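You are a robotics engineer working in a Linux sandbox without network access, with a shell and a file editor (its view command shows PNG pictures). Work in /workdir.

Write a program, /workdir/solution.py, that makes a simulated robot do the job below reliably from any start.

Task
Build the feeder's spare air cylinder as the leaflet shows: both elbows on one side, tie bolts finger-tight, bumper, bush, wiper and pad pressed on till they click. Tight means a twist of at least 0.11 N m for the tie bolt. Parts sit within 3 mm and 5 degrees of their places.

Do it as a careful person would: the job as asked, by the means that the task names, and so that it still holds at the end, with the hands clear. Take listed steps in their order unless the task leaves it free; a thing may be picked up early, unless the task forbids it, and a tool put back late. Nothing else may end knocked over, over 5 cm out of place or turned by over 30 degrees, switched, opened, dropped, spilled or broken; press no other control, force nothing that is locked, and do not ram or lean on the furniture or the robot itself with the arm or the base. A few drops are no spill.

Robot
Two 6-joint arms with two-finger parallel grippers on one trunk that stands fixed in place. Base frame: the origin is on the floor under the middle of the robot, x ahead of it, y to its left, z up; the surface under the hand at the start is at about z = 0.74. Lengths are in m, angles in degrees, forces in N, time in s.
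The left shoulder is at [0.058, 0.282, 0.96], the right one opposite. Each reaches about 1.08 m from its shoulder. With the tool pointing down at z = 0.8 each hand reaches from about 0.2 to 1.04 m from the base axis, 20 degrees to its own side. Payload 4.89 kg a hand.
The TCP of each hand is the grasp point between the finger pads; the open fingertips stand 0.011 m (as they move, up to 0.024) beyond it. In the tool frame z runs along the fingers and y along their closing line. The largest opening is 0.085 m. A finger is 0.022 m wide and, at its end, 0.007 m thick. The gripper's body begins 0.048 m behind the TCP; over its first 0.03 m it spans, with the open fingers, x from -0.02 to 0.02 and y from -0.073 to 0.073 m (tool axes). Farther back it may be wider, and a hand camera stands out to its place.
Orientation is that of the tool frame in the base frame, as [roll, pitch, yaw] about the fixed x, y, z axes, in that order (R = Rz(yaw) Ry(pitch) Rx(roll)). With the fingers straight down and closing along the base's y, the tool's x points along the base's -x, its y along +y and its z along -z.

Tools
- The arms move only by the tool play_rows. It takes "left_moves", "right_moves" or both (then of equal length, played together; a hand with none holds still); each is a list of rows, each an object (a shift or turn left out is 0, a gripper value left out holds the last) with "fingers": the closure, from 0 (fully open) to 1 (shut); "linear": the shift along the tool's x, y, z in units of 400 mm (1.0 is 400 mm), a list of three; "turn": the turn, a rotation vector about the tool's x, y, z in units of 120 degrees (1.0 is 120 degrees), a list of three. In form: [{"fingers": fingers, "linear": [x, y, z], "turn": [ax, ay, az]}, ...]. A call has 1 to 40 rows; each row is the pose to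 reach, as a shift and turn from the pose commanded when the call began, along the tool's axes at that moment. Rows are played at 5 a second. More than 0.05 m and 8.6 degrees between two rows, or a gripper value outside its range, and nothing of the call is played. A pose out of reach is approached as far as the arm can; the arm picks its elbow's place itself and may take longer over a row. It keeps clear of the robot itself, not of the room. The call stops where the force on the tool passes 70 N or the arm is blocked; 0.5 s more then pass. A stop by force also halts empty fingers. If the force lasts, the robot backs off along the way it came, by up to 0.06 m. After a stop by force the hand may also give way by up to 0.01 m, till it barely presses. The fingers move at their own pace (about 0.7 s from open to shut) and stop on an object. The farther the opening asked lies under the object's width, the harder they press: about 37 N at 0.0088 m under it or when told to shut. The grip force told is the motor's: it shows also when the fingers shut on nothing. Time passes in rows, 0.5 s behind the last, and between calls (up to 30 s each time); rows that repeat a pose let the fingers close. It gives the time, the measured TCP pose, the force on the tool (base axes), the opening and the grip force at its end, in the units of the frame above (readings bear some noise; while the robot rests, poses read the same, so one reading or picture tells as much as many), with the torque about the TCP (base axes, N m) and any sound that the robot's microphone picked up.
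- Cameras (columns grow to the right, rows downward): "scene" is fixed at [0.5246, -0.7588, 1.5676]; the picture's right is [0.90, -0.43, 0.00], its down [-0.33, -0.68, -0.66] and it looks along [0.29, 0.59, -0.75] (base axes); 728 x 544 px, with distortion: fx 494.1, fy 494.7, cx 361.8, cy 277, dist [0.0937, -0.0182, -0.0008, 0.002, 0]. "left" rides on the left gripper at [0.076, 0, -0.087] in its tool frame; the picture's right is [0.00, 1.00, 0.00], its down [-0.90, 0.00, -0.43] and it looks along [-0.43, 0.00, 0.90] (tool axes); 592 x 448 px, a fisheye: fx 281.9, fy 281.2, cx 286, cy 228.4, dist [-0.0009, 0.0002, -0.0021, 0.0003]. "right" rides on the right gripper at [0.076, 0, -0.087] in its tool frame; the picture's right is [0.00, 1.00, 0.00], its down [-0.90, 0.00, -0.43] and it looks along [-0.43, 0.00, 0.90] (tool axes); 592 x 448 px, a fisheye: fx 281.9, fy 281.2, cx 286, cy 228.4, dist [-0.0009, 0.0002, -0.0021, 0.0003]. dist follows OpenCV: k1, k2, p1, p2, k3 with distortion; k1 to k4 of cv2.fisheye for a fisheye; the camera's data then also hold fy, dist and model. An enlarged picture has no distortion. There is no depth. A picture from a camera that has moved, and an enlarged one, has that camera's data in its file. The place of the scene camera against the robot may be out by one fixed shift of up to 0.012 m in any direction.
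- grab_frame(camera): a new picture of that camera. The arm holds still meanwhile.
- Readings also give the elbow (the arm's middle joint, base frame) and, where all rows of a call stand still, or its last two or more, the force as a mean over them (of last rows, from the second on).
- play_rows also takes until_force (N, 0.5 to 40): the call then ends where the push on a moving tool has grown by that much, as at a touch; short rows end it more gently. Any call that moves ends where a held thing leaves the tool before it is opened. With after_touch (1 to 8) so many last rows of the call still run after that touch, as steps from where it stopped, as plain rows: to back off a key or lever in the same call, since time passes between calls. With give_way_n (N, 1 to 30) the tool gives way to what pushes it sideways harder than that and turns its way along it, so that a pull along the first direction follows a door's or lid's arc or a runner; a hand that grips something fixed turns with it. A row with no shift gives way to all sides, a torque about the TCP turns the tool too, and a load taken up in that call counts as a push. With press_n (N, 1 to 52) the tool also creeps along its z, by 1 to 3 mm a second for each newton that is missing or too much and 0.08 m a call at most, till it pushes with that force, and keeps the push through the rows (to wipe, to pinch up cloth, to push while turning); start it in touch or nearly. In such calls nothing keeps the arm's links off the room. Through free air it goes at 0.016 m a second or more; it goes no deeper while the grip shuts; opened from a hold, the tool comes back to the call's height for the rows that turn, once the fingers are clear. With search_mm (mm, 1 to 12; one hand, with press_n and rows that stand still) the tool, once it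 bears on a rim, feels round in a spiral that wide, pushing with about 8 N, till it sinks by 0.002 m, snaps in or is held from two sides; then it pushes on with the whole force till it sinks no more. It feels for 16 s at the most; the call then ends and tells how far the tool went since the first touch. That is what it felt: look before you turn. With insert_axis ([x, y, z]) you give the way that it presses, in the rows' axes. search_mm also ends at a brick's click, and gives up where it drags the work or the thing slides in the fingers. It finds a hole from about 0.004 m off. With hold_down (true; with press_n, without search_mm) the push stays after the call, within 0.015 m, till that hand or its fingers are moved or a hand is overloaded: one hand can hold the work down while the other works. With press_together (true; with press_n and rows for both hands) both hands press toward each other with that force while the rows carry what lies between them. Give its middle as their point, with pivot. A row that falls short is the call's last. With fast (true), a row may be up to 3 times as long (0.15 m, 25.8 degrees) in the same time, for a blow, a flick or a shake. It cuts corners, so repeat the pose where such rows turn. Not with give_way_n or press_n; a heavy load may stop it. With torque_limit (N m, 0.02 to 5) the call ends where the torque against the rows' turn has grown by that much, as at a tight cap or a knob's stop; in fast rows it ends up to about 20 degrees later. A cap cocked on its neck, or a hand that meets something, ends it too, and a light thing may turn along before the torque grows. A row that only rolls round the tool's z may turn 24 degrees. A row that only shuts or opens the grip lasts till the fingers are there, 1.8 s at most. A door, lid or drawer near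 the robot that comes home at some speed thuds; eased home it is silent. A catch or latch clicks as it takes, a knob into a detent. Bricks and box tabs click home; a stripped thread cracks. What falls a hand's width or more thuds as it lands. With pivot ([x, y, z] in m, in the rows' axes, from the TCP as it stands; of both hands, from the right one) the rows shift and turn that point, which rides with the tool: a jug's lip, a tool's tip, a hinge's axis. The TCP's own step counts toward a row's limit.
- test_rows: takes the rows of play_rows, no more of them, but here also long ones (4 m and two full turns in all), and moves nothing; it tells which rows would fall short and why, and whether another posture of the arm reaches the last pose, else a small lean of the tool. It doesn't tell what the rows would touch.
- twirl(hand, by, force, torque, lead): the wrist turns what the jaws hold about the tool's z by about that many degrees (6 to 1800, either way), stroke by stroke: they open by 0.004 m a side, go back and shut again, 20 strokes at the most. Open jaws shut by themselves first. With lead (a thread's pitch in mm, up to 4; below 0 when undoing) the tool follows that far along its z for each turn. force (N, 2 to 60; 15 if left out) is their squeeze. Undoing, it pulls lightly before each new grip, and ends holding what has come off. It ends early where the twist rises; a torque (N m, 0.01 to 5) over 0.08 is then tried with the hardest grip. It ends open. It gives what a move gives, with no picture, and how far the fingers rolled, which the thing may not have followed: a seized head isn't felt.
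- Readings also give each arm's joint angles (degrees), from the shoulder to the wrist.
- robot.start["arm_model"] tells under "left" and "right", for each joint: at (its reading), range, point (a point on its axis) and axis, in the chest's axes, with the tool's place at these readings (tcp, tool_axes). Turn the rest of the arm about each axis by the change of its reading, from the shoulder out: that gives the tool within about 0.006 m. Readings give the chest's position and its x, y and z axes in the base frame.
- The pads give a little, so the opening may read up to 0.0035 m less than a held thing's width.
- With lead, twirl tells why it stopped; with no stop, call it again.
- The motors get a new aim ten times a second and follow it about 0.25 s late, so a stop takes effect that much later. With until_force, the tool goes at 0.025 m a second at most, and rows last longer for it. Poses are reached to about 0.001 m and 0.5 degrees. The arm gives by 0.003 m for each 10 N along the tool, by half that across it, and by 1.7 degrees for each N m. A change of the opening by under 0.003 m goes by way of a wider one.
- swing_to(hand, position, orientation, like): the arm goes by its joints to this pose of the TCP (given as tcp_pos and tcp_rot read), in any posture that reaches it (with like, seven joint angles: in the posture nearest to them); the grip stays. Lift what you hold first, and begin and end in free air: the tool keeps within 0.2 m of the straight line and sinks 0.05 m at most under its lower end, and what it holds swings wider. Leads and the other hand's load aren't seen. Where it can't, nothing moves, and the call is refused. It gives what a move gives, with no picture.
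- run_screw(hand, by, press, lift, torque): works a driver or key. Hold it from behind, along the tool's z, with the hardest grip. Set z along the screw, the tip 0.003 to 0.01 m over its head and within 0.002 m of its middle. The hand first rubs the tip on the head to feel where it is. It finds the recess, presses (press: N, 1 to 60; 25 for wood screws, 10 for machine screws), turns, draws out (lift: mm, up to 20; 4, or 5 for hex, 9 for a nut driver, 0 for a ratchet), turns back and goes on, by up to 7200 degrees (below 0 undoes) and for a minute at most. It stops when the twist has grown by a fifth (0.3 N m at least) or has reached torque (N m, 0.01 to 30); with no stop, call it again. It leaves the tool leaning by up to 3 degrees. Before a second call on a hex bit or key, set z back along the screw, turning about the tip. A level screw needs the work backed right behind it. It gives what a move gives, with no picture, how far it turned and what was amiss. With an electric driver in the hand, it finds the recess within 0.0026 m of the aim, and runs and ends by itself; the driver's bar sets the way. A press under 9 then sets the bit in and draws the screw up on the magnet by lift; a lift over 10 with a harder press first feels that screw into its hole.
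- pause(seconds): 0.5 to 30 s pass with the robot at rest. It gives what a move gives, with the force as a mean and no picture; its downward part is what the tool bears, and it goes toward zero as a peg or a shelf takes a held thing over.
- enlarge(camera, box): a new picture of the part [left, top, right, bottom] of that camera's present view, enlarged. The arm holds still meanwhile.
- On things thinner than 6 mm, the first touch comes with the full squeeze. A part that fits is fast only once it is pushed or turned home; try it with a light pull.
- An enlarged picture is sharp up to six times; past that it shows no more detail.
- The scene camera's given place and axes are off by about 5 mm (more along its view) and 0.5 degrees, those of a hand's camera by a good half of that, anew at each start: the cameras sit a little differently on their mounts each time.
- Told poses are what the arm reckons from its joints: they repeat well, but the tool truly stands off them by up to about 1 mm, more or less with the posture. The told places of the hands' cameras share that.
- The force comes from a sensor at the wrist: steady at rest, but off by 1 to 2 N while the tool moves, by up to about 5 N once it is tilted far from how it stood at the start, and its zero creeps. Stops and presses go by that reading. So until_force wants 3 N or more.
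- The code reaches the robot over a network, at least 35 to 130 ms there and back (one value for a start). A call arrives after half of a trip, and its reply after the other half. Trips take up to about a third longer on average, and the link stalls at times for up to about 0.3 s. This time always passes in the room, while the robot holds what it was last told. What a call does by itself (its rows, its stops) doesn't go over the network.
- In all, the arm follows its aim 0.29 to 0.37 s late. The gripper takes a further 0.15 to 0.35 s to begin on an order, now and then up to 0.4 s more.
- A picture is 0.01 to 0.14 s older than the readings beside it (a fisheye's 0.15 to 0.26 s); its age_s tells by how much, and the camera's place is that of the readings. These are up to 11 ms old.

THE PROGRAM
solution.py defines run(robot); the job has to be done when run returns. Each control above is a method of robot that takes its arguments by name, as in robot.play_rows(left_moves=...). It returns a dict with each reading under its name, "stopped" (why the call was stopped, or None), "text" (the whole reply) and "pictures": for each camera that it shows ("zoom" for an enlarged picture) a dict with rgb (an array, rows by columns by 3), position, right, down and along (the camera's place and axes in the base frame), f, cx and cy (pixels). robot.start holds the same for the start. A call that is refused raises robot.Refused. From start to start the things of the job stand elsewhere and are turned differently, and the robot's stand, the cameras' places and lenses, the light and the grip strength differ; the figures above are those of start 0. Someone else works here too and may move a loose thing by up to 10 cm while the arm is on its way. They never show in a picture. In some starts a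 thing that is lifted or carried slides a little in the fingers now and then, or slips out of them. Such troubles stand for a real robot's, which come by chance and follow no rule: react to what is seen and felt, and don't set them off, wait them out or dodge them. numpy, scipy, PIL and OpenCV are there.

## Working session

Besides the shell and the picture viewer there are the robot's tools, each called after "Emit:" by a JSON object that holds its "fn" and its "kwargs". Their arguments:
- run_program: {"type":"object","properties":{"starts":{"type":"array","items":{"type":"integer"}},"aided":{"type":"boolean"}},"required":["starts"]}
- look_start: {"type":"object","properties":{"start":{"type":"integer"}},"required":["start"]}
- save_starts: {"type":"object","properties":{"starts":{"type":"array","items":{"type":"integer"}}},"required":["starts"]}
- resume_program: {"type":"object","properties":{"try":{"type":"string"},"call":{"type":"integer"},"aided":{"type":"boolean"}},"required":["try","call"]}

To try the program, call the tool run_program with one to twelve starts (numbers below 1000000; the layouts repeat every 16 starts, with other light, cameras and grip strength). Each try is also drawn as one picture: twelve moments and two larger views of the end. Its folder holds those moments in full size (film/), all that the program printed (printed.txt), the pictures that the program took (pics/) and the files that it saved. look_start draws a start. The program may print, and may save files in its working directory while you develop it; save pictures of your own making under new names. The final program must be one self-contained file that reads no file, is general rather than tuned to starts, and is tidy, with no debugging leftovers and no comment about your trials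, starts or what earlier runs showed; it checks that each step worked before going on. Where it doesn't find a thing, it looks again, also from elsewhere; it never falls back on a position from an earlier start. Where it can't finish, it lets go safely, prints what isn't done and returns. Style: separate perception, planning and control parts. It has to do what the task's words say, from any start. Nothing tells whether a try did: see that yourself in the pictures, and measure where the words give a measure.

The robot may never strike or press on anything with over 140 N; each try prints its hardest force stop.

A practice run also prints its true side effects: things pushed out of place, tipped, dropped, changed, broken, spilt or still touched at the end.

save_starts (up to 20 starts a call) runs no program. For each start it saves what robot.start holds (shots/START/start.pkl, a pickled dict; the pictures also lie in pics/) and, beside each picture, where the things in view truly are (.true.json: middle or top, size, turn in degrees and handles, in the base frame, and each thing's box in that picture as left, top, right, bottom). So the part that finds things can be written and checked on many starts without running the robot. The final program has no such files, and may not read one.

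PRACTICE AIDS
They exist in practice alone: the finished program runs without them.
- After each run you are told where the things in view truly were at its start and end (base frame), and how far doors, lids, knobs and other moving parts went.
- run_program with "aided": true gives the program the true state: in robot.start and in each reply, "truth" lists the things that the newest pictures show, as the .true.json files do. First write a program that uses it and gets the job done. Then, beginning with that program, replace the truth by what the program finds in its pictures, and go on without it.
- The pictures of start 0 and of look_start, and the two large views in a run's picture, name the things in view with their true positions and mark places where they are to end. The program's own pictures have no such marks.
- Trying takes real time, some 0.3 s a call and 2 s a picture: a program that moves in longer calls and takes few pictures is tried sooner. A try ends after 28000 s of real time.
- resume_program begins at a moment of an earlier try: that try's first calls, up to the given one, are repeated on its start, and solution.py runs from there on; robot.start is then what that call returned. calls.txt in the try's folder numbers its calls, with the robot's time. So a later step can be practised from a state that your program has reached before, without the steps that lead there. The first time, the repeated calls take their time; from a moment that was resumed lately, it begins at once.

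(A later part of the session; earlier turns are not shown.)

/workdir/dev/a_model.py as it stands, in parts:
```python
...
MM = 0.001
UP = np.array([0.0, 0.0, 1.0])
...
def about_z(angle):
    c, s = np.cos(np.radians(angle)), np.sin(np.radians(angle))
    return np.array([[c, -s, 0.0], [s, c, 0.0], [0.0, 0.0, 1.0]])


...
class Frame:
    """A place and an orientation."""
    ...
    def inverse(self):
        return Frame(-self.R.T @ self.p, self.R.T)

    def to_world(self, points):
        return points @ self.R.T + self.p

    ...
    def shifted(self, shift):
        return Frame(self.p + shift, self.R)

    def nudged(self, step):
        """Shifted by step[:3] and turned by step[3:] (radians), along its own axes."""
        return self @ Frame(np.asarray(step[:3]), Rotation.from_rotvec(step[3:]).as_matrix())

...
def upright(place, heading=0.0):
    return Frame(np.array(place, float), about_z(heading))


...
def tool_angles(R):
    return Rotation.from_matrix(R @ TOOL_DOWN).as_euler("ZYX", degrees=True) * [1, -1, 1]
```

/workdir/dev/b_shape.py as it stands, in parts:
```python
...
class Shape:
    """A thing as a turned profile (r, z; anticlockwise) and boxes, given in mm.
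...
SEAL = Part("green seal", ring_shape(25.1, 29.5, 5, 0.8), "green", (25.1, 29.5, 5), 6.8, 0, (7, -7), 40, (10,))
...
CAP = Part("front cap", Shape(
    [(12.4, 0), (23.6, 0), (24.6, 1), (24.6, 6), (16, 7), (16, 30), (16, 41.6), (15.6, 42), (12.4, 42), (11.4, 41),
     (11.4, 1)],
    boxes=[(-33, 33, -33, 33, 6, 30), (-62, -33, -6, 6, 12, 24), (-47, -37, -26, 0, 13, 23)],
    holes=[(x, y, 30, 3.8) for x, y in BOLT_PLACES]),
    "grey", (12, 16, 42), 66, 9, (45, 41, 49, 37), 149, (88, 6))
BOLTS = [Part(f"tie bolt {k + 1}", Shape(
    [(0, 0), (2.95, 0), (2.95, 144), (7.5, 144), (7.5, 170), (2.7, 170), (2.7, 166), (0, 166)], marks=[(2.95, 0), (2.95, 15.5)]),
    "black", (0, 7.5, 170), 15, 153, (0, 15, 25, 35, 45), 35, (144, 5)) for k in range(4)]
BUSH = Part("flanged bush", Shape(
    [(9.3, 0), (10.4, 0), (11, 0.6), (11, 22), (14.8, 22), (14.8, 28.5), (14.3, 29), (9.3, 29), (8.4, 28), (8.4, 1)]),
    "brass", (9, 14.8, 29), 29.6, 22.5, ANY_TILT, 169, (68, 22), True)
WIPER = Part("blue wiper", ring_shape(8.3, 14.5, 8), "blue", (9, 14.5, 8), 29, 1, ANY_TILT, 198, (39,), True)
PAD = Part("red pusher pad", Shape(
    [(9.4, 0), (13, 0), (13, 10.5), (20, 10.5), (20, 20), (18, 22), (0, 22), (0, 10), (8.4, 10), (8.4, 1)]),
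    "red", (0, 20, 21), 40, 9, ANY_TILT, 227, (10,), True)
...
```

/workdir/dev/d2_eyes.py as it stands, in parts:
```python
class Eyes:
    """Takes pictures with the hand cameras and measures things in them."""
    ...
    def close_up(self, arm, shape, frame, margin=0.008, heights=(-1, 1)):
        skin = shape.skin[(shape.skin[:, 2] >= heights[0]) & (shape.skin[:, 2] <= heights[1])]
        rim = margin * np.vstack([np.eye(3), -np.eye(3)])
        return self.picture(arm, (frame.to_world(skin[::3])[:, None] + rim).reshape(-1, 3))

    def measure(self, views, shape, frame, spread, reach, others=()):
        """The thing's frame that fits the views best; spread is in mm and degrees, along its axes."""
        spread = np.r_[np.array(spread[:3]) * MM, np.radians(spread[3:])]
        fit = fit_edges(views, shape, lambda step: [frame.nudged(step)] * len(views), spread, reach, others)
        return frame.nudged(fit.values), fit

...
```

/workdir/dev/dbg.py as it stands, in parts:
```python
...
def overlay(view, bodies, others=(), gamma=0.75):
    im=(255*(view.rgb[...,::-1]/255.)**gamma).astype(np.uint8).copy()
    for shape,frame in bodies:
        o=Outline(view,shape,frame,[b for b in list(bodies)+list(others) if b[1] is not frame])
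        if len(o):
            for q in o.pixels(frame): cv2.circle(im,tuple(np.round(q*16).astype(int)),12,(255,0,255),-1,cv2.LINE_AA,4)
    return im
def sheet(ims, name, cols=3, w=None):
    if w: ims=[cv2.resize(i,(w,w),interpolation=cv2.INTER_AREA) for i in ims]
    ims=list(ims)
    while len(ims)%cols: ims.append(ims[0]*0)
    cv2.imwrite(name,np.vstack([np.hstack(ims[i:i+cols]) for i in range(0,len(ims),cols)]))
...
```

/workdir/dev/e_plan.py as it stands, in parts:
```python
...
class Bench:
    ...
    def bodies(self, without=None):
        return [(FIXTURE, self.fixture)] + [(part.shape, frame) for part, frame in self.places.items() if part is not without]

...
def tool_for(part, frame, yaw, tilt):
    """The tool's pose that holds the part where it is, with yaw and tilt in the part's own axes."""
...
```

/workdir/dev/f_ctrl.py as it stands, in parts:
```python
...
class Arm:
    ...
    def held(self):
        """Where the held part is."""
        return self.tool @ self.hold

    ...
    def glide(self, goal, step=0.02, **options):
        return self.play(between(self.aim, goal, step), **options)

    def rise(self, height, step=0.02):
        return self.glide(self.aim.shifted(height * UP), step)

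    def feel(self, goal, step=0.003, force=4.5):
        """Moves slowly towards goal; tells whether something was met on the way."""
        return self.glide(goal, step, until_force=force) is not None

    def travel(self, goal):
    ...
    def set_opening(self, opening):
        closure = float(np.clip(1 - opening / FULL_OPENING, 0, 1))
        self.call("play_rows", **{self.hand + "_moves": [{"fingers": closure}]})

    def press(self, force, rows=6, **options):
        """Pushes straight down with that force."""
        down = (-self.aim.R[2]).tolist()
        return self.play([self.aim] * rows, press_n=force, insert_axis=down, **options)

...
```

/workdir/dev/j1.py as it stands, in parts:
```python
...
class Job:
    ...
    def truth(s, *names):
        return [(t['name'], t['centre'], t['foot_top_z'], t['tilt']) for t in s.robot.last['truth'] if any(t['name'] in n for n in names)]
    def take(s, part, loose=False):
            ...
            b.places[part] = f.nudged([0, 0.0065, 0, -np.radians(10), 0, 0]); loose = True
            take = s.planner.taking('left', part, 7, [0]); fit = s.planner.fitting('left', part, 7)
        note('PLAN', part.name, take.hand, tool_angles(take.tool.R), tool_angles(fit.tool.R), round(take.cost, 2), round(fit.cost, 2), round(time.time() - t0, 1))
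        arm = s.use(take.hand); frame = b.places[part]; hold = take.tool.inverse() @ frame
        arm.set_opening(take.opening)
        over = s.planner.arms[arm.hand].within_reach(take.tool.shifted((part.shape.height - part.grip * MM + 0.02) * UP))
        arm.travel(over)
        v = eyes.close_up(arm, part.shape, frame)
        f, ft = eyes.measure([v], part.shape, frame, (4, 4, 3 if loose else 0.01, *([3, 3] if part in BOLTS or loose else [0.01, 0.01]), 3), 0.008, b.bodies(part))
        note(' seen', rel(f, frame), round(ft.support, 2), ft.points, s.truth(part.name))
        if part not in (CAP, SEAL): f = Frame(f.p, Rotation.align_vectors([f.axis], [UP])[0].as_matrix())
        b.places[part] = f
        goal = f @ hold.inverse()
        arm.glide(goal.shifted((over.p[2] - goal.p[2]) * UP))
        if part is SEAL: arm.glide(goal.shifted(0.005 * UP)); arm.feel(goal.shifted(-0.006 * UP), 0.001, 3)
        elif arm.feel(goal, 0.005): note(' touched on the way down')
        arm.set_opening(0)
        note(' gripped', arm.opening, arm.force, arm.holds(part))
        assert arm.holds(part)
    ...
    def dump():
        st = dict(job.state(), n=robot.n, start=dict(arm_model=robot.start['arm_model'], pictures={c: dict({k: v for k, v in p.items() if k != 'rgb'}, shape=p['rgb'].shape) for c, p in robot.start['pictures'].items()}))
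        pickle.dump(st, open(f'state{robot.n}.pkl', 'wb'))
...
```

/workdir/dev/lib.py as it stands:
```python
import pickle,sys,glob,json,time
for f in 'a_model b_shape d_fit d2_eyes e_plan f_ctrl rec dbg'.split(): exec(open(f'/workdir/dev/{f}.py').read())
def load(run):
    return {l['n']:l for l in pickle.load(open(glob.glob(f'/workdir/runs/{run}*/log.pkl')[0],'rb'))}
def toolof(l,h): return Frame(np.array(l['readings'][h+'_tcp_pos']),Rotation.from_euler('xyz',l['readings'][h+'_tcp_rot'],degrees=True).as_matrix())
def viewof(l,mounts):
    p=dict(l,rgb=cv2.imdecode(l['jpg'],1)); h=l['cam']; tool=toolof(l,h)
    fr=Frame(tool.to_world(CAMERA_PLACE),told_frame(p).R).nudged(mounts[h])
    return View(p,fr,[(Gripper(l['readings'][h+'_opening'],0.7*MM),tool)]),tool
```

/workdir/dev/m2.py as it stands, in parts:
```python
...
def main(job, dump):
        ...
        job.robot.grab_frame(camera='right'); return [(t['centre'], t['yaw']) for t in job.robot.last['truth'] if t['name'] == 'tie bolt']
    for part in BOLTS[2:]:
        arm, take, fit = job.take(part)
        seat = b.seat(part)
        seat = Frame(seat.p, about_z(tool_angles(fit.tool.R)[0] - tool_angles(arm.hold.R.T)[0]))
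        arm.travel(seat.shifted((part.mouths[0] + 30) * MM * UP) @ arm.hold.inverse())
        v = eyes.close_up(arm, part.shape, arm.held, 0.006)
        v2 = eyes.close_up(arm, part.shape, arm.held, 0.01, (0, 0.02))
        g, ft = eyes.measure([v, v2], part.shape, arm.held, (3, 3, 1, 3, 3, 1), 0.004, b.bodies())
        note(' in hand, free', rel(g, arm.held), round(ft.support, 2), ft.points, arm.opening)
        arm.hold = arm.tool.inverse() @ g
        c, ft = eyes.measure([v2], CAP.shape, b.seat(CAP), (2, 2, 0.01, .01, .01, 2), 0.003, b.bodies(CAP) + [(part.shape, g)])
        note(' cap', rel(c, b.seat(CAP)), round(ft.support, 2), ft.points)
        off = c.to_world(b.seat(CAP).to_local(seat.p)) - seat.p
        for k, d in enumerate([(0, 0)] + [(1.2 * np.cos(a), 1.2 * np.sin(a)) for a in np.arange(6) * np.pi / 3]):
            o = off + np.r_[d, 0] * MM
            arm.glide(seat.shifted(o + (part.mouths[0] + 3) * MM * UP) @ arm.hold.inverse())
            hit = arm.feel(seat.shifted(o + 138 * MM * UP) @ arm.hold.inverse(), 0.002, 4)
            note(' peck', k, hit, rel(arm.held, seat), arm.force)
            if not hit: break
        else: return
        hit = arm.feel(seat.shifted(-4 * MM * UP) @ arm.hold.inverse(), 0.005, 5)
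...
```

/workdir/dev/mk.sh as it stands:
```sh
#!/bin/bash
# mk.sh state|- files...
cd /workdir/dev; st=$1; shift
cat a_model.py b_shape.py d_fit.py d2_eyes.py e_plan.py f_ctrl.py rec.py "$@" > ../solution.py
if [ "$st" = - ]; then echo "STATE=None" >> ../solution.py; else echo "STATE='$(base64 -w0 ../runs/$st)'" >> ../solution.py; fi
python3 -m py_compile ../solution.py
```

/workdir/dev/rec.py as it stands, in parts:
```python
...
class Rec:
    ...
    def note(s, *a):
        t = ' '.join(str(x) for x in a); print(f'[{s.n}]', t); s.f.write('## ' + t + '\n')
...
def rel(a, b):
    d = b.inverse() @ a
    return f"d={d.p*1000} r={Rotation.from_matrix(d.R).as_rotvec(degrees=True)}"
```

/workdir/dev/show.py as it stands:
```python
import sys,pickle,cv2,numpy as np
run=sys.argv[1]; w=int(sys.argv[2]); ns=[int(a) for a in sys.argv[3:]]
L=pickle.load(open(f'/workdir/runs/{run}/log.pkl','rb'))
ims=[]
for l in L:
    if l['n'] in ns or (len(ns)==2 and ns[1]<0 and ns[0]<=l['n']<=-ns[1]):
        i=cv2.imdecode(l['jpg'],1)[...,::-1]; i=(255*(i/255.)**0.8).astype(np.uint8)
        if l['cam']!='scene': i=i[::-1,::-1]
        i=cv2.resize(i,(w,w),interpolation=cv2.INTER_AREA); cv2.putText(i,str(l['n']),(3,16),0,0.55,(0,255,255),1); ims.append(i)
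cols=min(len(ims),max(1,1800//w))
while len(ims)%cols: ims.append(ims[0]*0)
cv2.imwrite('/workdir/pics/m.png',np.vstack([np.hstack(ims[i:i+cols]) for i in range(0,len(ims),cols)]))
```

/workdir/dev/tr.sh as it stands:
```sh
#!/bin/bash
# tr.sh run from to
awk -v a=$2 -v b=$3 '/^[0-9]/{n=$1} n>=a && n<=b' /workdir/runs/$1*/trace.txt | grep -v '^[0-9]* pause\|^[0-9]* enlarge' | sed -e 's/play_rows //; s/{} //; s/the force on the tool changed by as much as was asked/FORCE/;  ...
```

```bash
cd /workdir; dev/tr.sh 023 240 300 170 | grep -v "^## \[("; cd dev; cat > t3.py <<'E'
exec(open('/workdir/dev/lib.py').read())
L=load('023'); st=pickle.load(open('/workdir/runs/021_start11/state192.pkl','rb'))
e=Eyes(None,None); P=BOLTS[0]; ims=[]
v,tool=viewof(L[251],st['mounts']); v2,_=viewof(L[253],st['mounts'])
fr=tool@tool_for(P,upright([0,0,0]),0,0).inverse()
for dx in (-8,-4,0,4):
    f0=fr.nudged([dx*MM,0,0,0,-dx/160,0])
    g,ft=e.measure([v,v2],P.shape,f0,(3,3,1,3,3,1),0.003)
    print(rel(g,fr),round(ft.support,3),g.p*1000,[ (t['centre'],t['tilt']) for t in L[251]['truth'] if t['name']=='tie bolt' and t['centre'][2]>1], g.to_world(np.array([0,0,.085]))*1000)
    if dx==-4: ims+=[overlay(v,[(P.shape,g)])[::-1,::-1],overlay(v2,[(P.shape,g)])[::-1,::-1]]
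sheet(ims,'/workdir/pics/m.png',2)
E
python3 t3.py
```

```text
241 r n=1 t=401.0 [0.6484, -0.0632, 1.0065] [-179.8, 0.8, 135.1] F[-0.4, -0.2, -0.4] T[0.02, -0.05, -0.01] o=0.0288 g=0.0 
242 r n=7 t=403.2 [0.7618, -0.2675, 0.9594] [179.6, -0.3, 164.9] F[-0.4, 0.2, -0.1] T[-0.04, -0.04, 0.01] o=0.0288 g=0.0 
##  seen d=[ 4.46 -1.97  0.  ] r=[-0.43 -0.71 -0.03] 0.67 191 [('tie bolt', [0.649, -0.016, 0.864], [0.779, 0.949], 0), ('tie bolt', [0.649, -0.064, 0.864], [0.779, 0.949
245 r n=1 t=405.4 [0.7648, -0.2673, 0.9595] [-179.7, 0.7, 164.9] F[-0.1, 0.3, -0.2] T[-0.04, -0.02, 0.01] o=0.0288 g=0.1 
246 {'uf': 4.5} r n=8 t=407.8 [0.7652, -0.2674, 0.9225] [-179.7, 0.7, 164.9] F[-0.2, 0.1, 0.2] T[-0.01, -0.02, 0.0] o=0.0288 g=0.0 
247 r n=1 t=409.1 [0.7652, -0.2674, 0.9224] [-179.7, 0.7, 164.9] F[-0.1, -0.1, -0.4] T[0.04, -0.01, 0.0] o=0.0148 g=29.7 
##  gripped 0.0148 [-0.1 -0.1 -0.4] True
248 r n=8 t=411.5 [0.7641, -0.267, 0.9924] [-179.7, 0.7, 164.9] F[-0.2, -0.1, -0.8] T[-0.01, -0.02, 0.0] o=0.0148 g=29.2 
249 r n=16 t=415.5 [0.6004, -0.0176, 1.1254] [179.8, -0.3, 135.4] F[-0.5, 0.3, -0.2] T[-0.05, -0.05, 0.01] o=0.0148 g=29.7 
##  in hand, free d=[-1.86  0.26  1.37] r=[ 0.08  0.64 -0.  ] 0.83 339 0.0148
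##  cap d=[0.51 0.34 0.  ] r=[0.   0.   0.15] 0.92 169
254 r n=2 t=419.3 [0.6009, -0.017, 1.0973] [-180.0, 0.6, 135.4] F[-0.2, 0.4, -0.2] T[-0.05, -0.02, 0.02] o=0.0148 g=30.0 
255 {'uf': 4} r n=5 t=420.6 [0.6018, -0.0175, 1.0952] [-180.0, 0.6, 135.4] F[-0.3, 0.5, 0.4] T[-0.09, -0.08, 0.01] o=0.0148 g=29.8 stopped in row 4: FORCE
##  peck 0 True d=[  0.66  -0.54 144.95] r=[-0.04 -0.05  0.31] [-0.3  0.5  0.4]
256 r n=1 t=421.5 [0.6031, -0.0171, 1.0968] [180.0, 0.6, 134.9] F[-0.5, 0.2, -0.5] T[-0.05, -0.07, 0.0] o=0.0148 g=29.6 
257 {'uf': 4} r n=5 t=423.0 [0.6031, -0.0169, 1.0953] [179.9, 0.6, 134.9] F[0.4, -0.6, 1.2] T[0.07, 0.07, 0.0] o=0.0148 g=29.7 stopped in row 5: FORCE
##  peck 1 True d=[  1.57   0.93 145.05] r=[ 0.06 -0.08 -0.19] [ 0.4 -0.6  1.2]
258 r n=1 t=424.0 [0.6027, -0.0157, 1.0969] [180.0, 0.6, 134.9] F[-0.1, 0.1, -0.6] T[0.0, -0.01, -0.02] o=0.0148 g=30.1 
259 {'uf': 4} r n=5 t=425.4 [0.6025, -0.0157, 1.0952] [179.9, 0.6, 134.9] F[-0.6, 0.0, 0.6] T[-0.01, -0.1, -0.01] o=0.0148 g=29.7 stopped in row 4: FORCE
##  peck 2 True d=[  0.45   1.67 144.95] r=[ 0.06 -0.08 -0.19] [-0.6  0.   0.6]
260 r n=1 t=426.4 [0.6011, -0.0161, 1.0971] [180.0, 0.6, 134.9] F[-0.2, 0.3, -0.6] T[-0.03, -0.04, 0.0] o=0.0148 g=30.3 
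261 {'uf': 4} r n=5 t=427.7 [0.6012, -0.016, 1.0952] [179.9, 0.6, 134.9] F[-0.1, 0.0, 0.9] T[-0.03, -0.03, 0.02] o=0.0148 g=29.5 stopped in row 4: FORCE
##  peck 3 True d=[ -0.52   0.77 144.95] r=[ 0.06 -0.08 -0.19] [-0.1  0.   0.9]
262 r n=1 t=428.7 [0.6008, -0.0171, 1.0972] [179.9, 0.6, 135.4] F[-0.2, 0.0, -0.9] T[0.0, -0.03, 0.0] o=0.0148 g=29.9 
263 {'uf': 4} r n=5 t=430.0 [0.6011, -0.0168, 1.0953] [179.9, 0.6, 135.4] F[-0.4, -0.1, 0.6] T[-0.01, -0.09, 0.01] o=0.0148 g=29.6 stopped in row 4: FORCE
##  peck 4 True d=[ -0.22   0.02 145.05] r=[ 0.06 -0.08  0.31] [-0.4 -0.1  0.6]
264 r n=1 t=430.9 [0.6016, -0.0174, 1.097] [180.0, 0.6, 135.4] F[-0.5, 0.3, -0.5] T[-0.04, -0.06, 0.0] o=0.0148 g=29.2 
265 {'uf': 4} r n=5 t=432.2 [0.6019, -0.0173, 1.0952] [179.9, 0.6, 135.4] F[-0.1, 0.0, 0.8] T[-0.01, -0.02, 0.0] o=0.0148 g=29.7 stopped in row 3: FORCE
##  peck 5 True d=[  0.73  -0.02 144.95] r=[ 0.06 -0.08  0.31] [-0.1  0.   0.8]
266 r n=1 t=433.2 [0.6023, -0.0176, 1.0972] [-179.9, 0.3, 135.1] F[-0.1, -0.1, -0.5] T[0.0, -0.02, 0.0] o=0.0148 g=30.0 
267 {'uf': 4} r n=5 t=434.4 [0.6027, -0.018, 1.0952] [180.0, 0.3, 135.1] F[-0.2, -0.6, 0.5] T[0.07, 0.0, 0.01] o=0.0148 g=29.4 stopped in row 4: FORCE
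##  peck 6 True d=[  0.81  -0.28 144.95] r=[0.04 0.24 0.01] [-0.2 -0.6  0.5]
d=[-6.812 -0.025  0.725] r=[ 0.039  2.547 -0.001] 0.96 [595.506 -11.847 948.884] [([0.598, -0.015, 1.034], 3)] [ 598.264  -15.063 1033.778]
d=[-6.81  -0.027  0.742] r=[ 0.036  2.538 -0.   ] 0.96 [595.506 -11.85  948.901] [([0.598, -0.015, 1.034], 3)] [ 598.258  -15.054 1033.796]
d=[-2.335 -0.118  1.663] r=[-0.013  0.676 -0.001] 0.826 [598.631 -15.063 949.798] [([0.598, -0.015, 1.034], 3)] [ 599.467  -16.276 1034.786]
d=[-2.281 -0.125  1.475] r=[-0.017  0.713 -0.001] 0.826 [598.664 -15.104 949.61 ] [([0.598, -0.015, 1.034], 3)] [ 599.543  -16.353 1034.596]
```

View /workdir/pics/m.png

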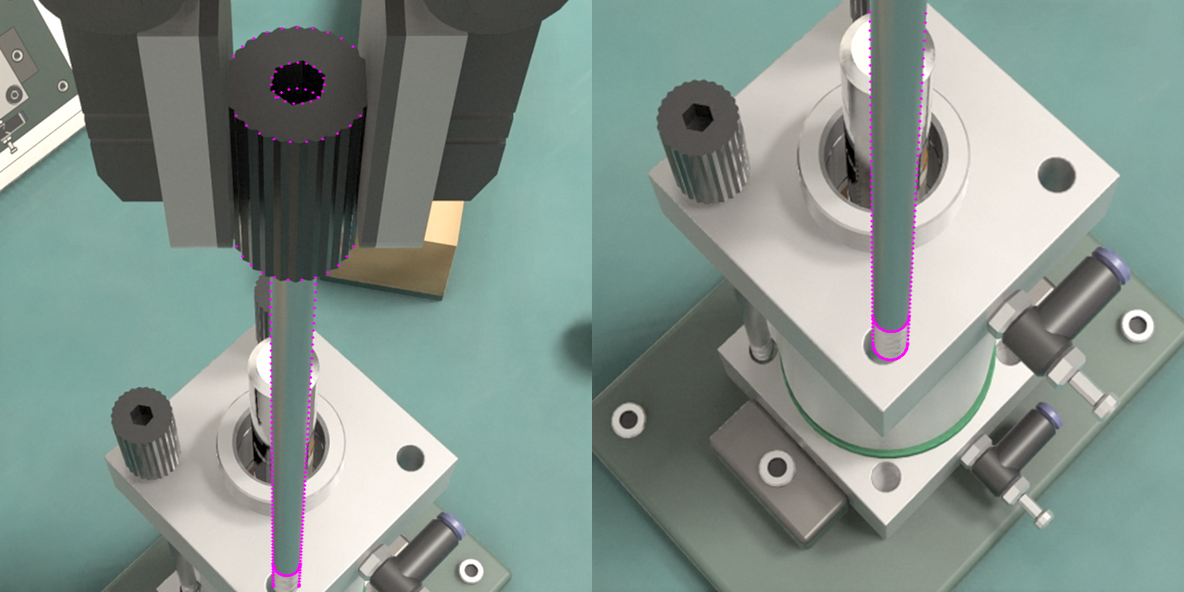

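```bash
cd /workdir/dev; python3 - <<'E'
s=open('m2.py').read()
s=s.replace("g, ft = eyes.measure([v, v2], part.shape, arm.held, (3, 3, 1, 3, 3, 1), 0.004, b.bodies())","g, ft = max((eyes.measure([v, v2], part.shape, arm.held.nudged(np.r_[arm.hold.R[0] * dx * MM, -arm.hold.R[1] * -dx / 160]), (3, 3, 1, 3, 3, 1), 0.003, b.bodies()) for dx in (-4, 0, 4)), key=lambda o: o[1].support)")
open('m2.py','w').write(s)
s=open('j1.py').read()
s=s.replace("0.008, b.bodies(part))\n        note(' seen'","0.008, b.bodies(part) + [(Shape([(0,0),(12,0),(12,45),(0,45)]), frame)] * (part in BOLTS))\n        note(' seen'")
s=s.replace("ft.points, s.truth(part.name))\n        if part not in (CAP, SEAL)","ft.points)\n        if part not in (CAP, SEAL)")
open('j1.py','w').write(s)
E
./mk.sh 022_start11/state239.pkl j1.py m2.py
```

```text
(no output)
```

Emit:
{"fn": "resume_program", "kwargs": {"try": "022_start11", "call": 239, "aided": true}}

```text
start 11: the program ran to its end; ended at 1277 s after 296 calls; force stops 0; side effects: none; picture: runs/024_start11/film.png
truly, at the start (base frame, m): green seal middle [0.635, 0.371, 0.76], turned -94.0 degrees; black cushion middle [0.488, -0.026, 0.746], turned -112.0 degrees; piston rod middle [0.748, -0.037, 0.833], turned -94.0 degrees; brown sensing ring middle [0.629, 0.291, 0.762], turned -94.0 degrees; white stop tube middle [0.513, 0.293, 0.751], turned -148.0 degrees; barrel middle [0.505, -0.117, 0.795], turned -73.0 degrees; front cap middle [0.689, -0.415, 0.761], turned 16.0 degrees; orange bumper middle [0.623, 0.221, 0.762], turned -94.0 degrees; flanged bush middle [0.603, -0.228, 0.754], turned 31.0 degrees; blue wiper middle [0.619, 0.161, 0.762], turned -94.0 degrees; red pusher pad middle [0.45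, -0.281, 0.751], turned 6.0 degrees; tie bolt middle [0.712, -0.192, 0.831], turned -56.0 degrees; tie bolt middle [0.737, -0.23, 0.831], turned -56.0 degrees; tie bolt middle [0.762, -0.267, 0.831], turned -56.0 degrees; tie bolt middle [0.787, -0.304, 0.831], turned -56.0 degrees; peg board middle [0.627, 0.271, 0.751], turned -94.0 degrees
truly, at the end (base frame, m): green seal middle [0.624, -0.04, 0.782], turned -169.0 degrees; piston rod middle [0.625, -0.04, 0.883], turned -94.0 degrees; barrel middle [0.624, -0.04, 0.84], turned -43.0 degrees; front cap middle [0.61, -0.039, 0.91], turned -90.0 degrees; flanged bush middle [0.603, -0.228, 0.754], turned 31.0 degrees; blue wiper middle [0.62, 0.161, 0.762], turned -94.0 degrees; red pusher pad middle [0.45, -0.281, 0.751], turned 6.0 degrees; tie bolt middle [0.649, -0.016, 0.86], turned -31.0 degrees; tie bolt middle [0.649, -0.064, 0.86], turned -112.0 degrees; tie bolt middle [0.601, -0.016, 0.864], turned -86.0 degrees; tie bolt middle [0.601, -0.064, 0.864], turned -11.0 degrees; bolt holder middle [0.747, -0.248, 0.765], turned -56.0 degrees; leaflet middle [0.952, 0.04, 0.873], turned -90.0 degrees; piston stand middle [0.725, 0.21, 0.748], turned -90.0 degrees; peg board middle [0.627, 0.271, 0.751], turned -94.0 degrees
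 commanded pose is now the measured one [0.06, -0.14, -0.04] [-1.  -0.4  0.1] [25.1  0.1 -0.1]
[375] [([0.649, -0.016, 0.86], -4.0), ([0.649, -0.064, 0.864], -85.0), ([0.601, -0.016, 0.864], -86.0), ([0.601, -0.064, 0.864], -11.0)]
[377] 23 None [-0.04, -0.09, 0.15] [-0.4  0.1  0.3] [13.9 -0.  -0.1]
[381] 24 None [-0.03, -0.13, 0.13] [-0.9  0.4  0.1] [13.6 -0.   0.1]
[385] 25 None [-0.06, -0.13, 0.11] [-3.5  2.3 -0.3] [13.3 -0.2  0.2]
[389] 26 None [-0.07, -0.14, 0.11] [-0.2  1.5 -0.1] [13.2 -0.1  0.1]
[392] [([0.649, -0.016, 0.86], -21.0), ([0.649, -0.064, 0.864], -85.0), ([0.601, -0.016, 0.864], -86.0), ([0.601, -0.064, 0.864], -11.0)]
[394] 27 None [0.0, -0.14, 0.1] [-1.2  0.4 -0.1] [13.4 -0.  -0.2]
[398] 28 None [-0.15, -0.12, 0.09] [-1.1  0.8  0.4] [13.2 -0.1 -0.1]
[402] 29 None [-0.03, -0.02, 0.08] [-2.4  3.1 -0.2] [13.1  0.2 -0. ]
[406] 30 None [-0.09, -0.07, 0.07] [-2.8  2.3 -0.4] [13.2  0.1  0.2]
[410] 31 None [-0.12, -0.12, 0.07] [-0.9  0.9 -0.2] [13.1 -0.1 -0.2]
[414] 32 None [-0.16, -0.08, 0.08] [-0.9  1.3 -0.2] [13.4 -0.  -0.1]
[418] 33 None [-0.07, -0.11, 0.09] [-0.7  0.4  0.2] [13.1 -0.1  0. ]
[422] 34 None [-0.1, -0.06, 0.09] [-0.7  0.7 -0.1] [13.5 -0.1  0.1]
[425] [([0.649, -0.016, 0.86], -28.0), ([0.649, -0.064, 0.864], -85.0), ([0.601, -0.016, 0.864], -86.0), ([0.601, -0.064, 0.864], -11.0)]
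[427] 35 None [-0.08, -0.06, 0.1] [-0.3  0.4  0. ] [13.4 -0.  -0.1]
[431] 36 None [-0.09, -0.09, 0.09] [-0.6  0.5 -0.5] [13.3 -0.  -0.1]
[435] 37 None [-0.09, -0.08, 0.1] [-0.5  0.5  0. ] [13.2 -0.   0. ]
[439] 38 None [-0.09, -0.14, 0.1] [-0.9  0.3  0.1] [13.2 -0.  -0.1]
[443] 39 None [-0.09, -0.11, 0.11] [-0.8  0.4  0.2] [13.4 -0.  -0.1]
[455] [([0.649, -0.016, 0.86], -31.0), ([0.649, -0.064, 0.863], 82.0), ([0.601, -0.016, 0.864], -86.0), ([0.601, -0.064, 0.864], -11.0)]
[472] [([0.649, -0.016, 0.86], -31.0), ([0.649, -0.064, 0.862], -68.0), ([0.601, -0.016, 0.864], -86.0), ([0.601, -0.064, 0.864], -11.0)]
[489] [([0.649, -0.016, 0.86], -31.0), ([0.649, -0.064, 0.861], 142.0), ([0.601, -0.016, 0.864], -86.0), ([0.601, -0.064, 0.864], -11.0)]
[498] [([0.649, -0.016, 0.86], -31.0), ([0.649, -0.064, 0.86], -91.0), ([0.601, -0.016, 0.864], -86.0), ([0.601, -0.064, 0.864], -11.0)]
[507] [([0.649, -0.016, 0.86], -31.0), ([0.649, -0.064, 0.86], -102.0), ([0.601, -0.016, 0.864], -86.0), ([0.601, -0.064, 0.864], -11.0)]
[524] [([0.649, -0.016, 0.86], -31.0), ([0.649, -0.064, 0.86], -110.0), ([0.601, -0.016, 0.864], -86.0), ([0.601, -0.064, 0.864], -11.0)]
```

```bash
cd /workdir; head -c 3800 runs/024*/printed.txt | cut -c1-150 | grep -v "\[(\[" | awk 'NR<18||NR>33'; dev/tr.sh 024 367 379 330 | grep -v '^##'; dev/tr.sh 024 450 452 600| grep -v '^##'; dev/tr.sh 024 490 506 600 | grep twirl | cut -c50-
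```

```text
[240] PLAN tie bolt 3 right [-15.  -0.   0.] [-44.91  -0.     0.  ] 0.01 1.21 0.2
[244]  seen d=[-0.39 -0.36  0.  ] r=[ 0.08  1.14 -0.  ] 0.92 156
[247]  gripped 0.0148 [ 0.1 -0.2  0.1] True
[253]  in hand, free d=[-2.06  0.45  0.07] r=[0.15 0.7  0.  ] 0.94 386 0.0148
[253]  cap d=[0.77 0.37 0.  ] r=[0.  0.  0.1] 0.94 174
[255]  peck 0 False d=[  0.5    0.43 137.74] r=[-0.17 -0.02  0.11] [-0.5  0.2 -0.5]
[256]  down True d=[ 0.47 -0.51  4.04] r=[-0.17 -0.02  0.11] [0.  0.  1.5] 0
[258] PLAN tie bolt 4 right [ 0. -0.  0.] [45.09 -0.    0.  ] 0.0 1.11 0.2
[262]  seen d=[-0.94 -0.17  0.  ] r=[ 0.19  1.41 -0.01] 0.92 157
[265]  gripped 0.0148 [-0.2 -0.4  0.4] True
[271]  in hand, free d=[-0.92 -0.37  0.08] r=[-0.02  0.4   0.  ] 0.95 388 0.0148
[271]  cap d=[0.98 0.04 0.  ] r=[-0.   -0.    0.14] 0.92 147
[273]  peck 0 False d=[  0.09  -0.63 137.64] r=[0.07 0.1  0.01] [ 0.  -0.1 -0.3]
[274]  down True d=[ 0.38 -0.09  3.94] r=[-0.03  0.1   0.01] [-0.3 -0.4  1.4] 0
[281] 0 None [-0.01, -0.11, 0.03] [-1.2  0.3  0.5] [12.9 -0.  -0.1]
[285] 1 None [-0.03, -0.03, 0.02] [-0.6  0.3  0.1] [13.1 -0.   0.1]
[289] 2 None [-0.02, 0.02, 0.01] [0.1 0.  0.4] [13.4 -0.   0.2]
[360] 19 None [-0.05, -0.06, 0.01] [-0.4  0.4  0.2] [13.2  0.1 -0. ]
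[364] 20 None [0.0, -0.14, 0.0] [-0.9 -0.2 -0.3] [13.  -0.  -0.1]
[368] 21 None [-0.05, -0.06, 0.01] [-0.4  0.3  0.2] [13.3 -0.   0.1]
[372] 22 stopped in row 8 (right hand): the torque grew by the amount asked; the commanded pose is now the measured one [0.06, -0.14, -0.04] [-1.  -0.
[377] 23 None [-0.04, -0.09, 0.15] [-0.4  0.1  0.3] [13.9 -0.  -0.1]
[381] 24 None [-0.03, -0.13, 0.13] [-0.9  0.4  0.1] [13.6 -0.   0.1]
[385] 25 None [-0.06, -0.13, 0.11] [-3.5  2.3 -0.3] [13.3 -0.2  0.2]
[389] 26 None [-0.07, -0.14, 0.11] [-0.2  1.5 -0.1] [13.2 -0.1  0.1]
[394] 27 None [0.0, -0.14, 0.1] [-1.2  0.4 -0.1] [13.4 -
367 r n=1 t=636.2 [0.6489, -0.0161, 0.9589] [179.9, 0.0, -103.0] F[-2.5, 0.5, -0.6] T[0.0, -0.02, -0.01] o=0.0148 g=29.9 
368 {'torque_limit': 0.14} r n=8 t=638.6 [0.6489, -0.0162, 0.9587] [179.9, 0.0, -166.7] F[-0.4, 0.3, 0.2] T[-0.05, -0.06, 0.01] o=0.0148 g=29.9 
369 r n=1 t=640.6 [0.6488, -0.0161, 0.9587] [179.9, 0.0, -166.7] F[-0.9, 0.3, 0.0] T[-0.05, -0.11, -0.01] o=0.0208 g=0.0 
370 r n=10 t=643.4 [0.6488, -0.016, 0.9588] [-179.9, 0.1, -102.8] F[-0.8, 0.0, -0.1] T[0.01, -0.1, 0.0] o=0.0208 g=0.0 
371 r n=1 t=645.1 [0.6488, -0.016, 0.9588] [-179.9, 0.1, -102.8] F[-0.5, 0.1, 0.0] T[0.01, -0.03, -0.01] o=0.0148 g=30.0 
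372 {'torque_limit': 0.14} r n=8 t=647.3 [0.6489, -0.0161, 0.9587] [-179.9, 0.1, -154.9] F[-1.0, -0.4, 0.1] T[0.06, -0.14, -0.04] o=0.0148 g=29.7 stopped in row 8: the torque grew by the amount asked (sync)
373 r n=1 t=649.2 [0.6489, -0.016, 0.9587] [-179.9, 0.1, -154.2] F[-0.9, 0.4, -0.1] T[-0.05, -0.11, 0.01] o=0.0208 g=0.1 
374 r n=8 t=651.5 [0.6488, -0.016, 0.9586] [-180.0, 0.1, -102.2] F[-0.6, 0.7, 0.1] T[-0.09, -0.07, 0.01] o=0.0208 g=0.0 
375 grab_frame {'camera': 'right'} taken
376 r n=1 t=653.1 [0.6489, -0.016, 0.9586] [-180.0, 0.0, -102.2] F[0.2, 0.2, 0.2] T[-0.05, 0.02, 0.03] o=0.0148 g=30.0 
377 {'torque_limit': 0.24000000000000002} r n=8 t=656.3 [0.649, -0.016, 0.9585] [-179.9, 0.0, -166.1] F[-0.4, 0.1, 0.3] T[-0.04, -0.09, 0.15] o=0.0148 g=29.6 
378 r n=1 t=657.6 [0.649, -0.016, 0.9585] [-179.9, 0.0, -166.2] F[-1.1, 0.6, -0.1] T[-0.09, -0.17, 0.0] o=0.0204 g=0.2 
379 r n=10 t=660.4 [0.6489, -0.016, 0.9583] [180.0, 0.0, -102.7] F[-0.3, 0.5, 0.1] T[-0.07, -0.05, 0.0] o=0.0204 g=0.1 
450 r n=10 t=823.0 [0.6492, -0.0637, 0.9603] [179.9, 0.1, 167.2] F[-0.4, 0.5, -0.2] T[-0.08, -0.06, 0.01] o=0.0228 g=0.1 
451 twirl {'hand': 'right', 'by': 64, 'lead': 1.0, 'torque': 0.14} r n=0 t=831.3 [0.649, -0.0642, 0.9601] [-180.0, 0.1, 103.2] F[-0.8, 0.4, 0.2] T[-0.06, -0.12, -0.01] o=0.0228 g=0.1 fingers rolled: 64.0 | strokes: 2
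452 r n=10 t=834.0 [0.6492, -0.0643, 0.9604] [179.7, -0.1, 167.0] F[-1.1, 0.4, -0.2] T[-0.07, -0.17, -0.01] o=0.0228 g=0.0 
, 'torque': 0.14} r n=0 t=1025.5 [0.6488, -0.065, 0.9585] [179.6, 0.1, 103.0] F[-1.2, 1.0, -0.3] T[-0.14, -0.16, 0.0] o=0.0228 g=0.0 fingers rolled: 64.0 | strokes: 2
, 'torque': 0.14} r n=0 t=1036.5 [0.649, -0.0645, 0.9589] [-180.0, -0.4, 103.6] F[-0.8, 0.4, -1.0] T[-0.05, -0.11, -0.03] o=0.0228 g=0.1 fingers rolled: 64.0 | strokes: 2
, 'torque': 0.14} r n=0 t=1047.1 [0.6489, -0.0641, 0.9587] [-179.9, 0.1, 103.0] F[-0.8, 0.7, 0.0] T[-0.09, -0.1, 0.0] o=0.0228 g=0.0 fingers rolled: 64.0 | strokes: 2
, 'torque': 0.14} r n=0 t=1066.9 [0.6488, -0.0641, 0.9583] [180.0, 0.0, 143.3] F[-1.2, 0.4, -0.6] T[-0.06, -0.18, -0.01] o=0.0228 g=0.0 fingers rolled: 44.0 | strokes: 2 | stopped: the twist at the wrist rose to the torque asked for
, 'torque': 0.24000000000000002} r n=0 t=1077.8 [0.6489, -0.0643, 0.9581] [-179.9, 0.0, 103.2] F[-1.2, 0.4, -0.6] T[-0.07, -0.18, -0.01] o=0.0228 g=0.1 fingers rolled: 64.0 | strokes: 2
, 'torque': 0.24000000000000002} r n=0 t=1089.6 [0.6489, -0.0644, 0.9585] [-179.9, 0.0, 102.9] F[-1.0, 0.6, -0.3] T[-0.1, -0.15, 0.0] o=0.0228 g=0.1 fingers rolled: 64.0 | strokes: 2
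, 'torque': 0.24000000000000002} r n=0 t=1101.5 [0.6489, -0.0644, 0.9584] [179.9, 0.1, 103.0] F[-1.2, -0.3, -0.2] T[0.04, -0.17, -0.01] o=0.0228 g=0.1 fingers rolled: 64.0 | strokes: 2
, 'torque': 0.24000000000000002} r n=0 t=1113.4 [0.6488, -0.0645, 0.9583] [179.9, 0.0, 103.2] F[-1.5, 0.5, -0.9] T[-0.08, -0.25, -0.02] o=0.0228 g=0.0 fingers rolled: 64.0 | strokes: 2
```

```bash
cd /workdir; grep -c heard runs/024*/trace.txt; ls runs/024*/*.pkl; cd dev; cat > m2.py <<'E'
def main(job, dump):
    b = job.bench; note = job.robot.note; eyes = job.eyes
    for part in (BUSH, WIPER, PAD):
        dump()
        arm, take, fit = job.take(part)
        seat = b.seat(part)
        seat = Frame(seat.p, about_z(tool_angles(fit.tool.R)[0] - tool_angles(arm.hold.R.T)[0]))
        arm.travel(seat.shifted((part.mouths[0] + 12) * MM * UP) @ arm.hold.inverse())
        v = eyes.close_up(arm, part.shape, arm.held, 0.008)
        g, ft = eyes.measure([v], part.shape, arm.held, (2, 2, 2, 3, 3, 1), 0.003, b.bodies())
        note(' in hand, free', rel(g, arm.held), round(ft.support, 2), ft.points, arm.opening, job.truth(part.name))
        if ft.support > 0.85: arm.hold = arm.tool.inverse() @ g
        arm.glide(seat.shifted((part.mouths[0] + 4) * MM * UP) @ arm.hold.inverse())
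        hit = arm.feel(seat.shifted(-4 * MM * UP) @ arm.hold.inverse(), 0.003, 4)
        note(' down', hit, rel(arm.held, seat), arm.force, arm.clicks)
        for n in (4, 7, 10, 14, 20, 30):
            if arm.clicks: break
            arm.press(n)
            note(' pressed', n, rel(arm.held, seat), arm.force, arm.clicks)
        arm.part = None
        arm.set_opening(part.width * MM + 0.008)
        arm.rise((part.mouths[0] + 10) * MM)
        b.places[part] = b.seat(part); b.fitted.append(part)
        v = eyes.close_up(arm, part.shape, seat, 0.012)
        g, ft = eyes.measure([v], part.shape, b.seat(part), (.3, .3, 3, .01, .01, 1), 0.005, b.bodies(part))
        note(' placed', rel(g, b.seat(part)), round(ft.support, 2), ft.points, job.truth(part.name), arm.clicks); arm.clicks = 0
    dump()
E
./mk.sh 024_start11/state277.pkl j1.py m2.py
```

```text
0
runs/024_start11/log.pkl
runs/024_start11/state277.pkl
runs/024_start11/state535.pkl
```

Emit:
{"fn": "resume_program", "kwargs": {"try": "024_start11", "call": 277, "aided": true}}

```text
start 11: the program ran to its end; ended at 559 s after 58 calls; force stops 0; side effects: none; picture: runs/025_start11/film.png
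truly, at the start (base frame, m): green seal middle [0.635, 0.371, 0.76], turned -94.0 degrees; black cushion middle [0.488, -0.026, 0.746], turned -112.0 degrees; piston rod middle [0.748, -0.037, 0.833], turned -94.0 degrees; brown sensing ring middle [0.629, 0.291, 0.762], turned -94.0 degrees; white stop tube middle [0.513, 0.293, 0.751], turned -148.0 degrees; barrel middle [0.505, -0.117, 0.795], turned -73.0 degrees; front cap middle [0.689, -0.415, 0.761], turned 16.0 degrees; orange bumper middle [0.623, 0.221, 0.762], turned -94.0 degrees; flanged bush middle [0.603, -0.228, 0.754], turned 31.0 degrees; blue wiper middle [0.619, 0.161, 0.762], turned -94.0 degrees; red pusher pad middle [0.45, -0.281, 0.751], turned 6.0 degrees; tie bolt middle [0.712, -0.192, 0.831], turned -56.0 degrees; tie bolt middle [0.737, -0.23, 0.831], turned -56.0 degrees; tie bolt middle [0.762, -0.267, 0.831], turned -56.0 degrees; tie bolt middle [0.787, -0.304, 0.831], turned -56.0 degrees; peg board middle [0.627, 0.271, 0.751], turned -94.0 degrees
truly, at the end (base frame, m): green seal middle [0.625, -0.041, 0.782], turned -169.0 degrees; piston rod middle [0.626, -0.041, 0.883], turned -93.0 degrees; barrel middle [0.625, -0.041, 0.84], turned -43.0 degrees; front cap middle [0.611, -0.04, 0.91], turned -90.0 degrees; flanged bush middle [0.625, -0.04, 0.926], turned 30.0 degrees; blue wiper middle [0.625, -0.04, 0.944], turned -82.0 degrees; red pusher pad middle [0.626, -0.041, 0.978], turned 22.0 degrees; tie bolt middle [0.649, -0.016, 0.864], turned 5.0 degrees; tie bolt middle [0.649, -0.064, 0.864], turned -85.0 degrees; tie bolt middle [0.601, -0.016, 0.864], turned -82.0 degrees; tie bolt middle [0.601, -0.064, 0.864], turned -11.0 degrees; bolt holder middle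 [0.747, -0.248, 0.765], turned -56.0 degrees; piston stand middle [0.725, 0.21, 0.748], turned -90.0 degrees; leaflet middle [0.952, 0.04, 0.873], turned -90.0 degrees; peg board middle [0.627, 0.271, 0.751], turned -94.0 degrees
[278] PLAN flanged bush right [ 0. -0.  0.] [ 0.09 -0.    0.  ] 0.0 1.09 0.3
[282]  seen d=[-0.1  -0.55  0.  ] r=[ 0.    0.   -0.01] 0.76 71
[285]  gripped 0.0284 [-0.3  0.1  0.1] True
[289]  in hand, free d=[-0.57 -0.02  1.01] r=[ 0.08  0.12 -0.  ] 0.71 54 0.0284 [('flanged bush', [0.625, -0.041, 1.004], [0.989, 1.018], 0)]
[291]  down True d=[ 0.71 -0.07  2.21] r=[0.   0.   0.01] [-0.3  0.3 -0.9] 1
[295]  placed d=[-0.16 -0.29  1.49] r=[ 0. -0. -0.] 0.85 51 [('flanged bush', [0.625, -0.04, 0.926], [0.911, 0.94], 0)] 1
[295] PLAN blue wiper left [-15.  -0.   0.] [ 0.09 -0.    0.  ] 0.0 0.86 0.2
[300]  seen d=[0.92 0.71 0.  ] r=[-0.   -0.   -0.02] 0.98 83
[303]  gripped 0.0296 [0.4 0.2 0.8] True
[307]  in hand, free d=[-0.25  0.86  2.79] r=[ 3.18 -1.78 -0.01] 0.96 68 0.0292 [('blue wiper', [0.625, -0.04, 0.996], [0.991, 1.001], 4)]
[309]  down True d=[0.59 0.35 4.1 ] r=[-0.04 -0.29 -0.08] [0.1 0.2 1.9] 0
[310]  pressed 4 d=[0.64 0.37 4.  ] r=[ 0.03 -0.41 -0.08] [-0.1  0.2  4.8] 0
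[311]  pressed 7 d=[0.61 0.28 3.8 ] r=[ 0.03 -0.41 -0.08] [-0.3  0.3  6.5] 0
[312]  pressed 10 d=[0.17 0.44 3.2 ] r=[ 0.1  -0.53 -0.08] [-1.   0.6 10.6] 0
[313]  pressed 14 d=[0.07 0.43 3.1 ] r=[ 0.   -0.5  -0.08] [-1.1  0.8 12.7] 1
[317]  placed d=[-0.16  0.02  2.9 ] r=[-0. -0. -0.] 0.98 61 [('blue wiper', [0.625, -0.04, 0.944], [0.94, 0.948], 0)] 1
[317] PLAN red pusher pad right [ 0. -0.  0.] [15.09 -0.    0.  ] 0.0 0.0 0.4
[322]  seen d=[-0.14  0.39  0.  ] r=[ 0.  0. -0.] 0.76 55
[325]  gripped 0.0396 [0.2 0.  0.4] True
[329]  in hand, free d=[-0.73 -0.2   1.34] r=[-0.25  0.53 -0.  ] 1.0 44 0.0396 [('red pusher pad', [0.625, -0.041, 1.0], [0.989, 1.011], 0)]
[331]  down True d=[-0.3  -0.12  1.25] r=[-0.05  0.03  0.11] [-0.4  0.3  0.8] 1
[335]  placed d=[ 0.19 -0.6   1.09] r=[0. 0. 0.] 1.0 72 [('red pusher pad', [0.626, -0.041, 0.978], [0.967, 0.989], 0)] 1
```

```bash
cd /workdir; python3 dev/show.py 025_start11 400 278 -340; grep heard runs/025*/trace.txt | cut -c1-30,150-400
```

```text
291 play_rows {'until_force': 9.6 heard: snap | stopped in row 26 (right hand): the force on the tool changed by as much as was asked; the commanded pose now lies on the row's line, as far along as the tool got
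313 play_rows {'press_n': 14} ard: snap
331 play_rows {'until_force':  heard: snap | stopped in row 7 (right hand): the force on the tool changed by as much as was asked; the commanded pose now lies on the row's line, as far along as the tool got
```

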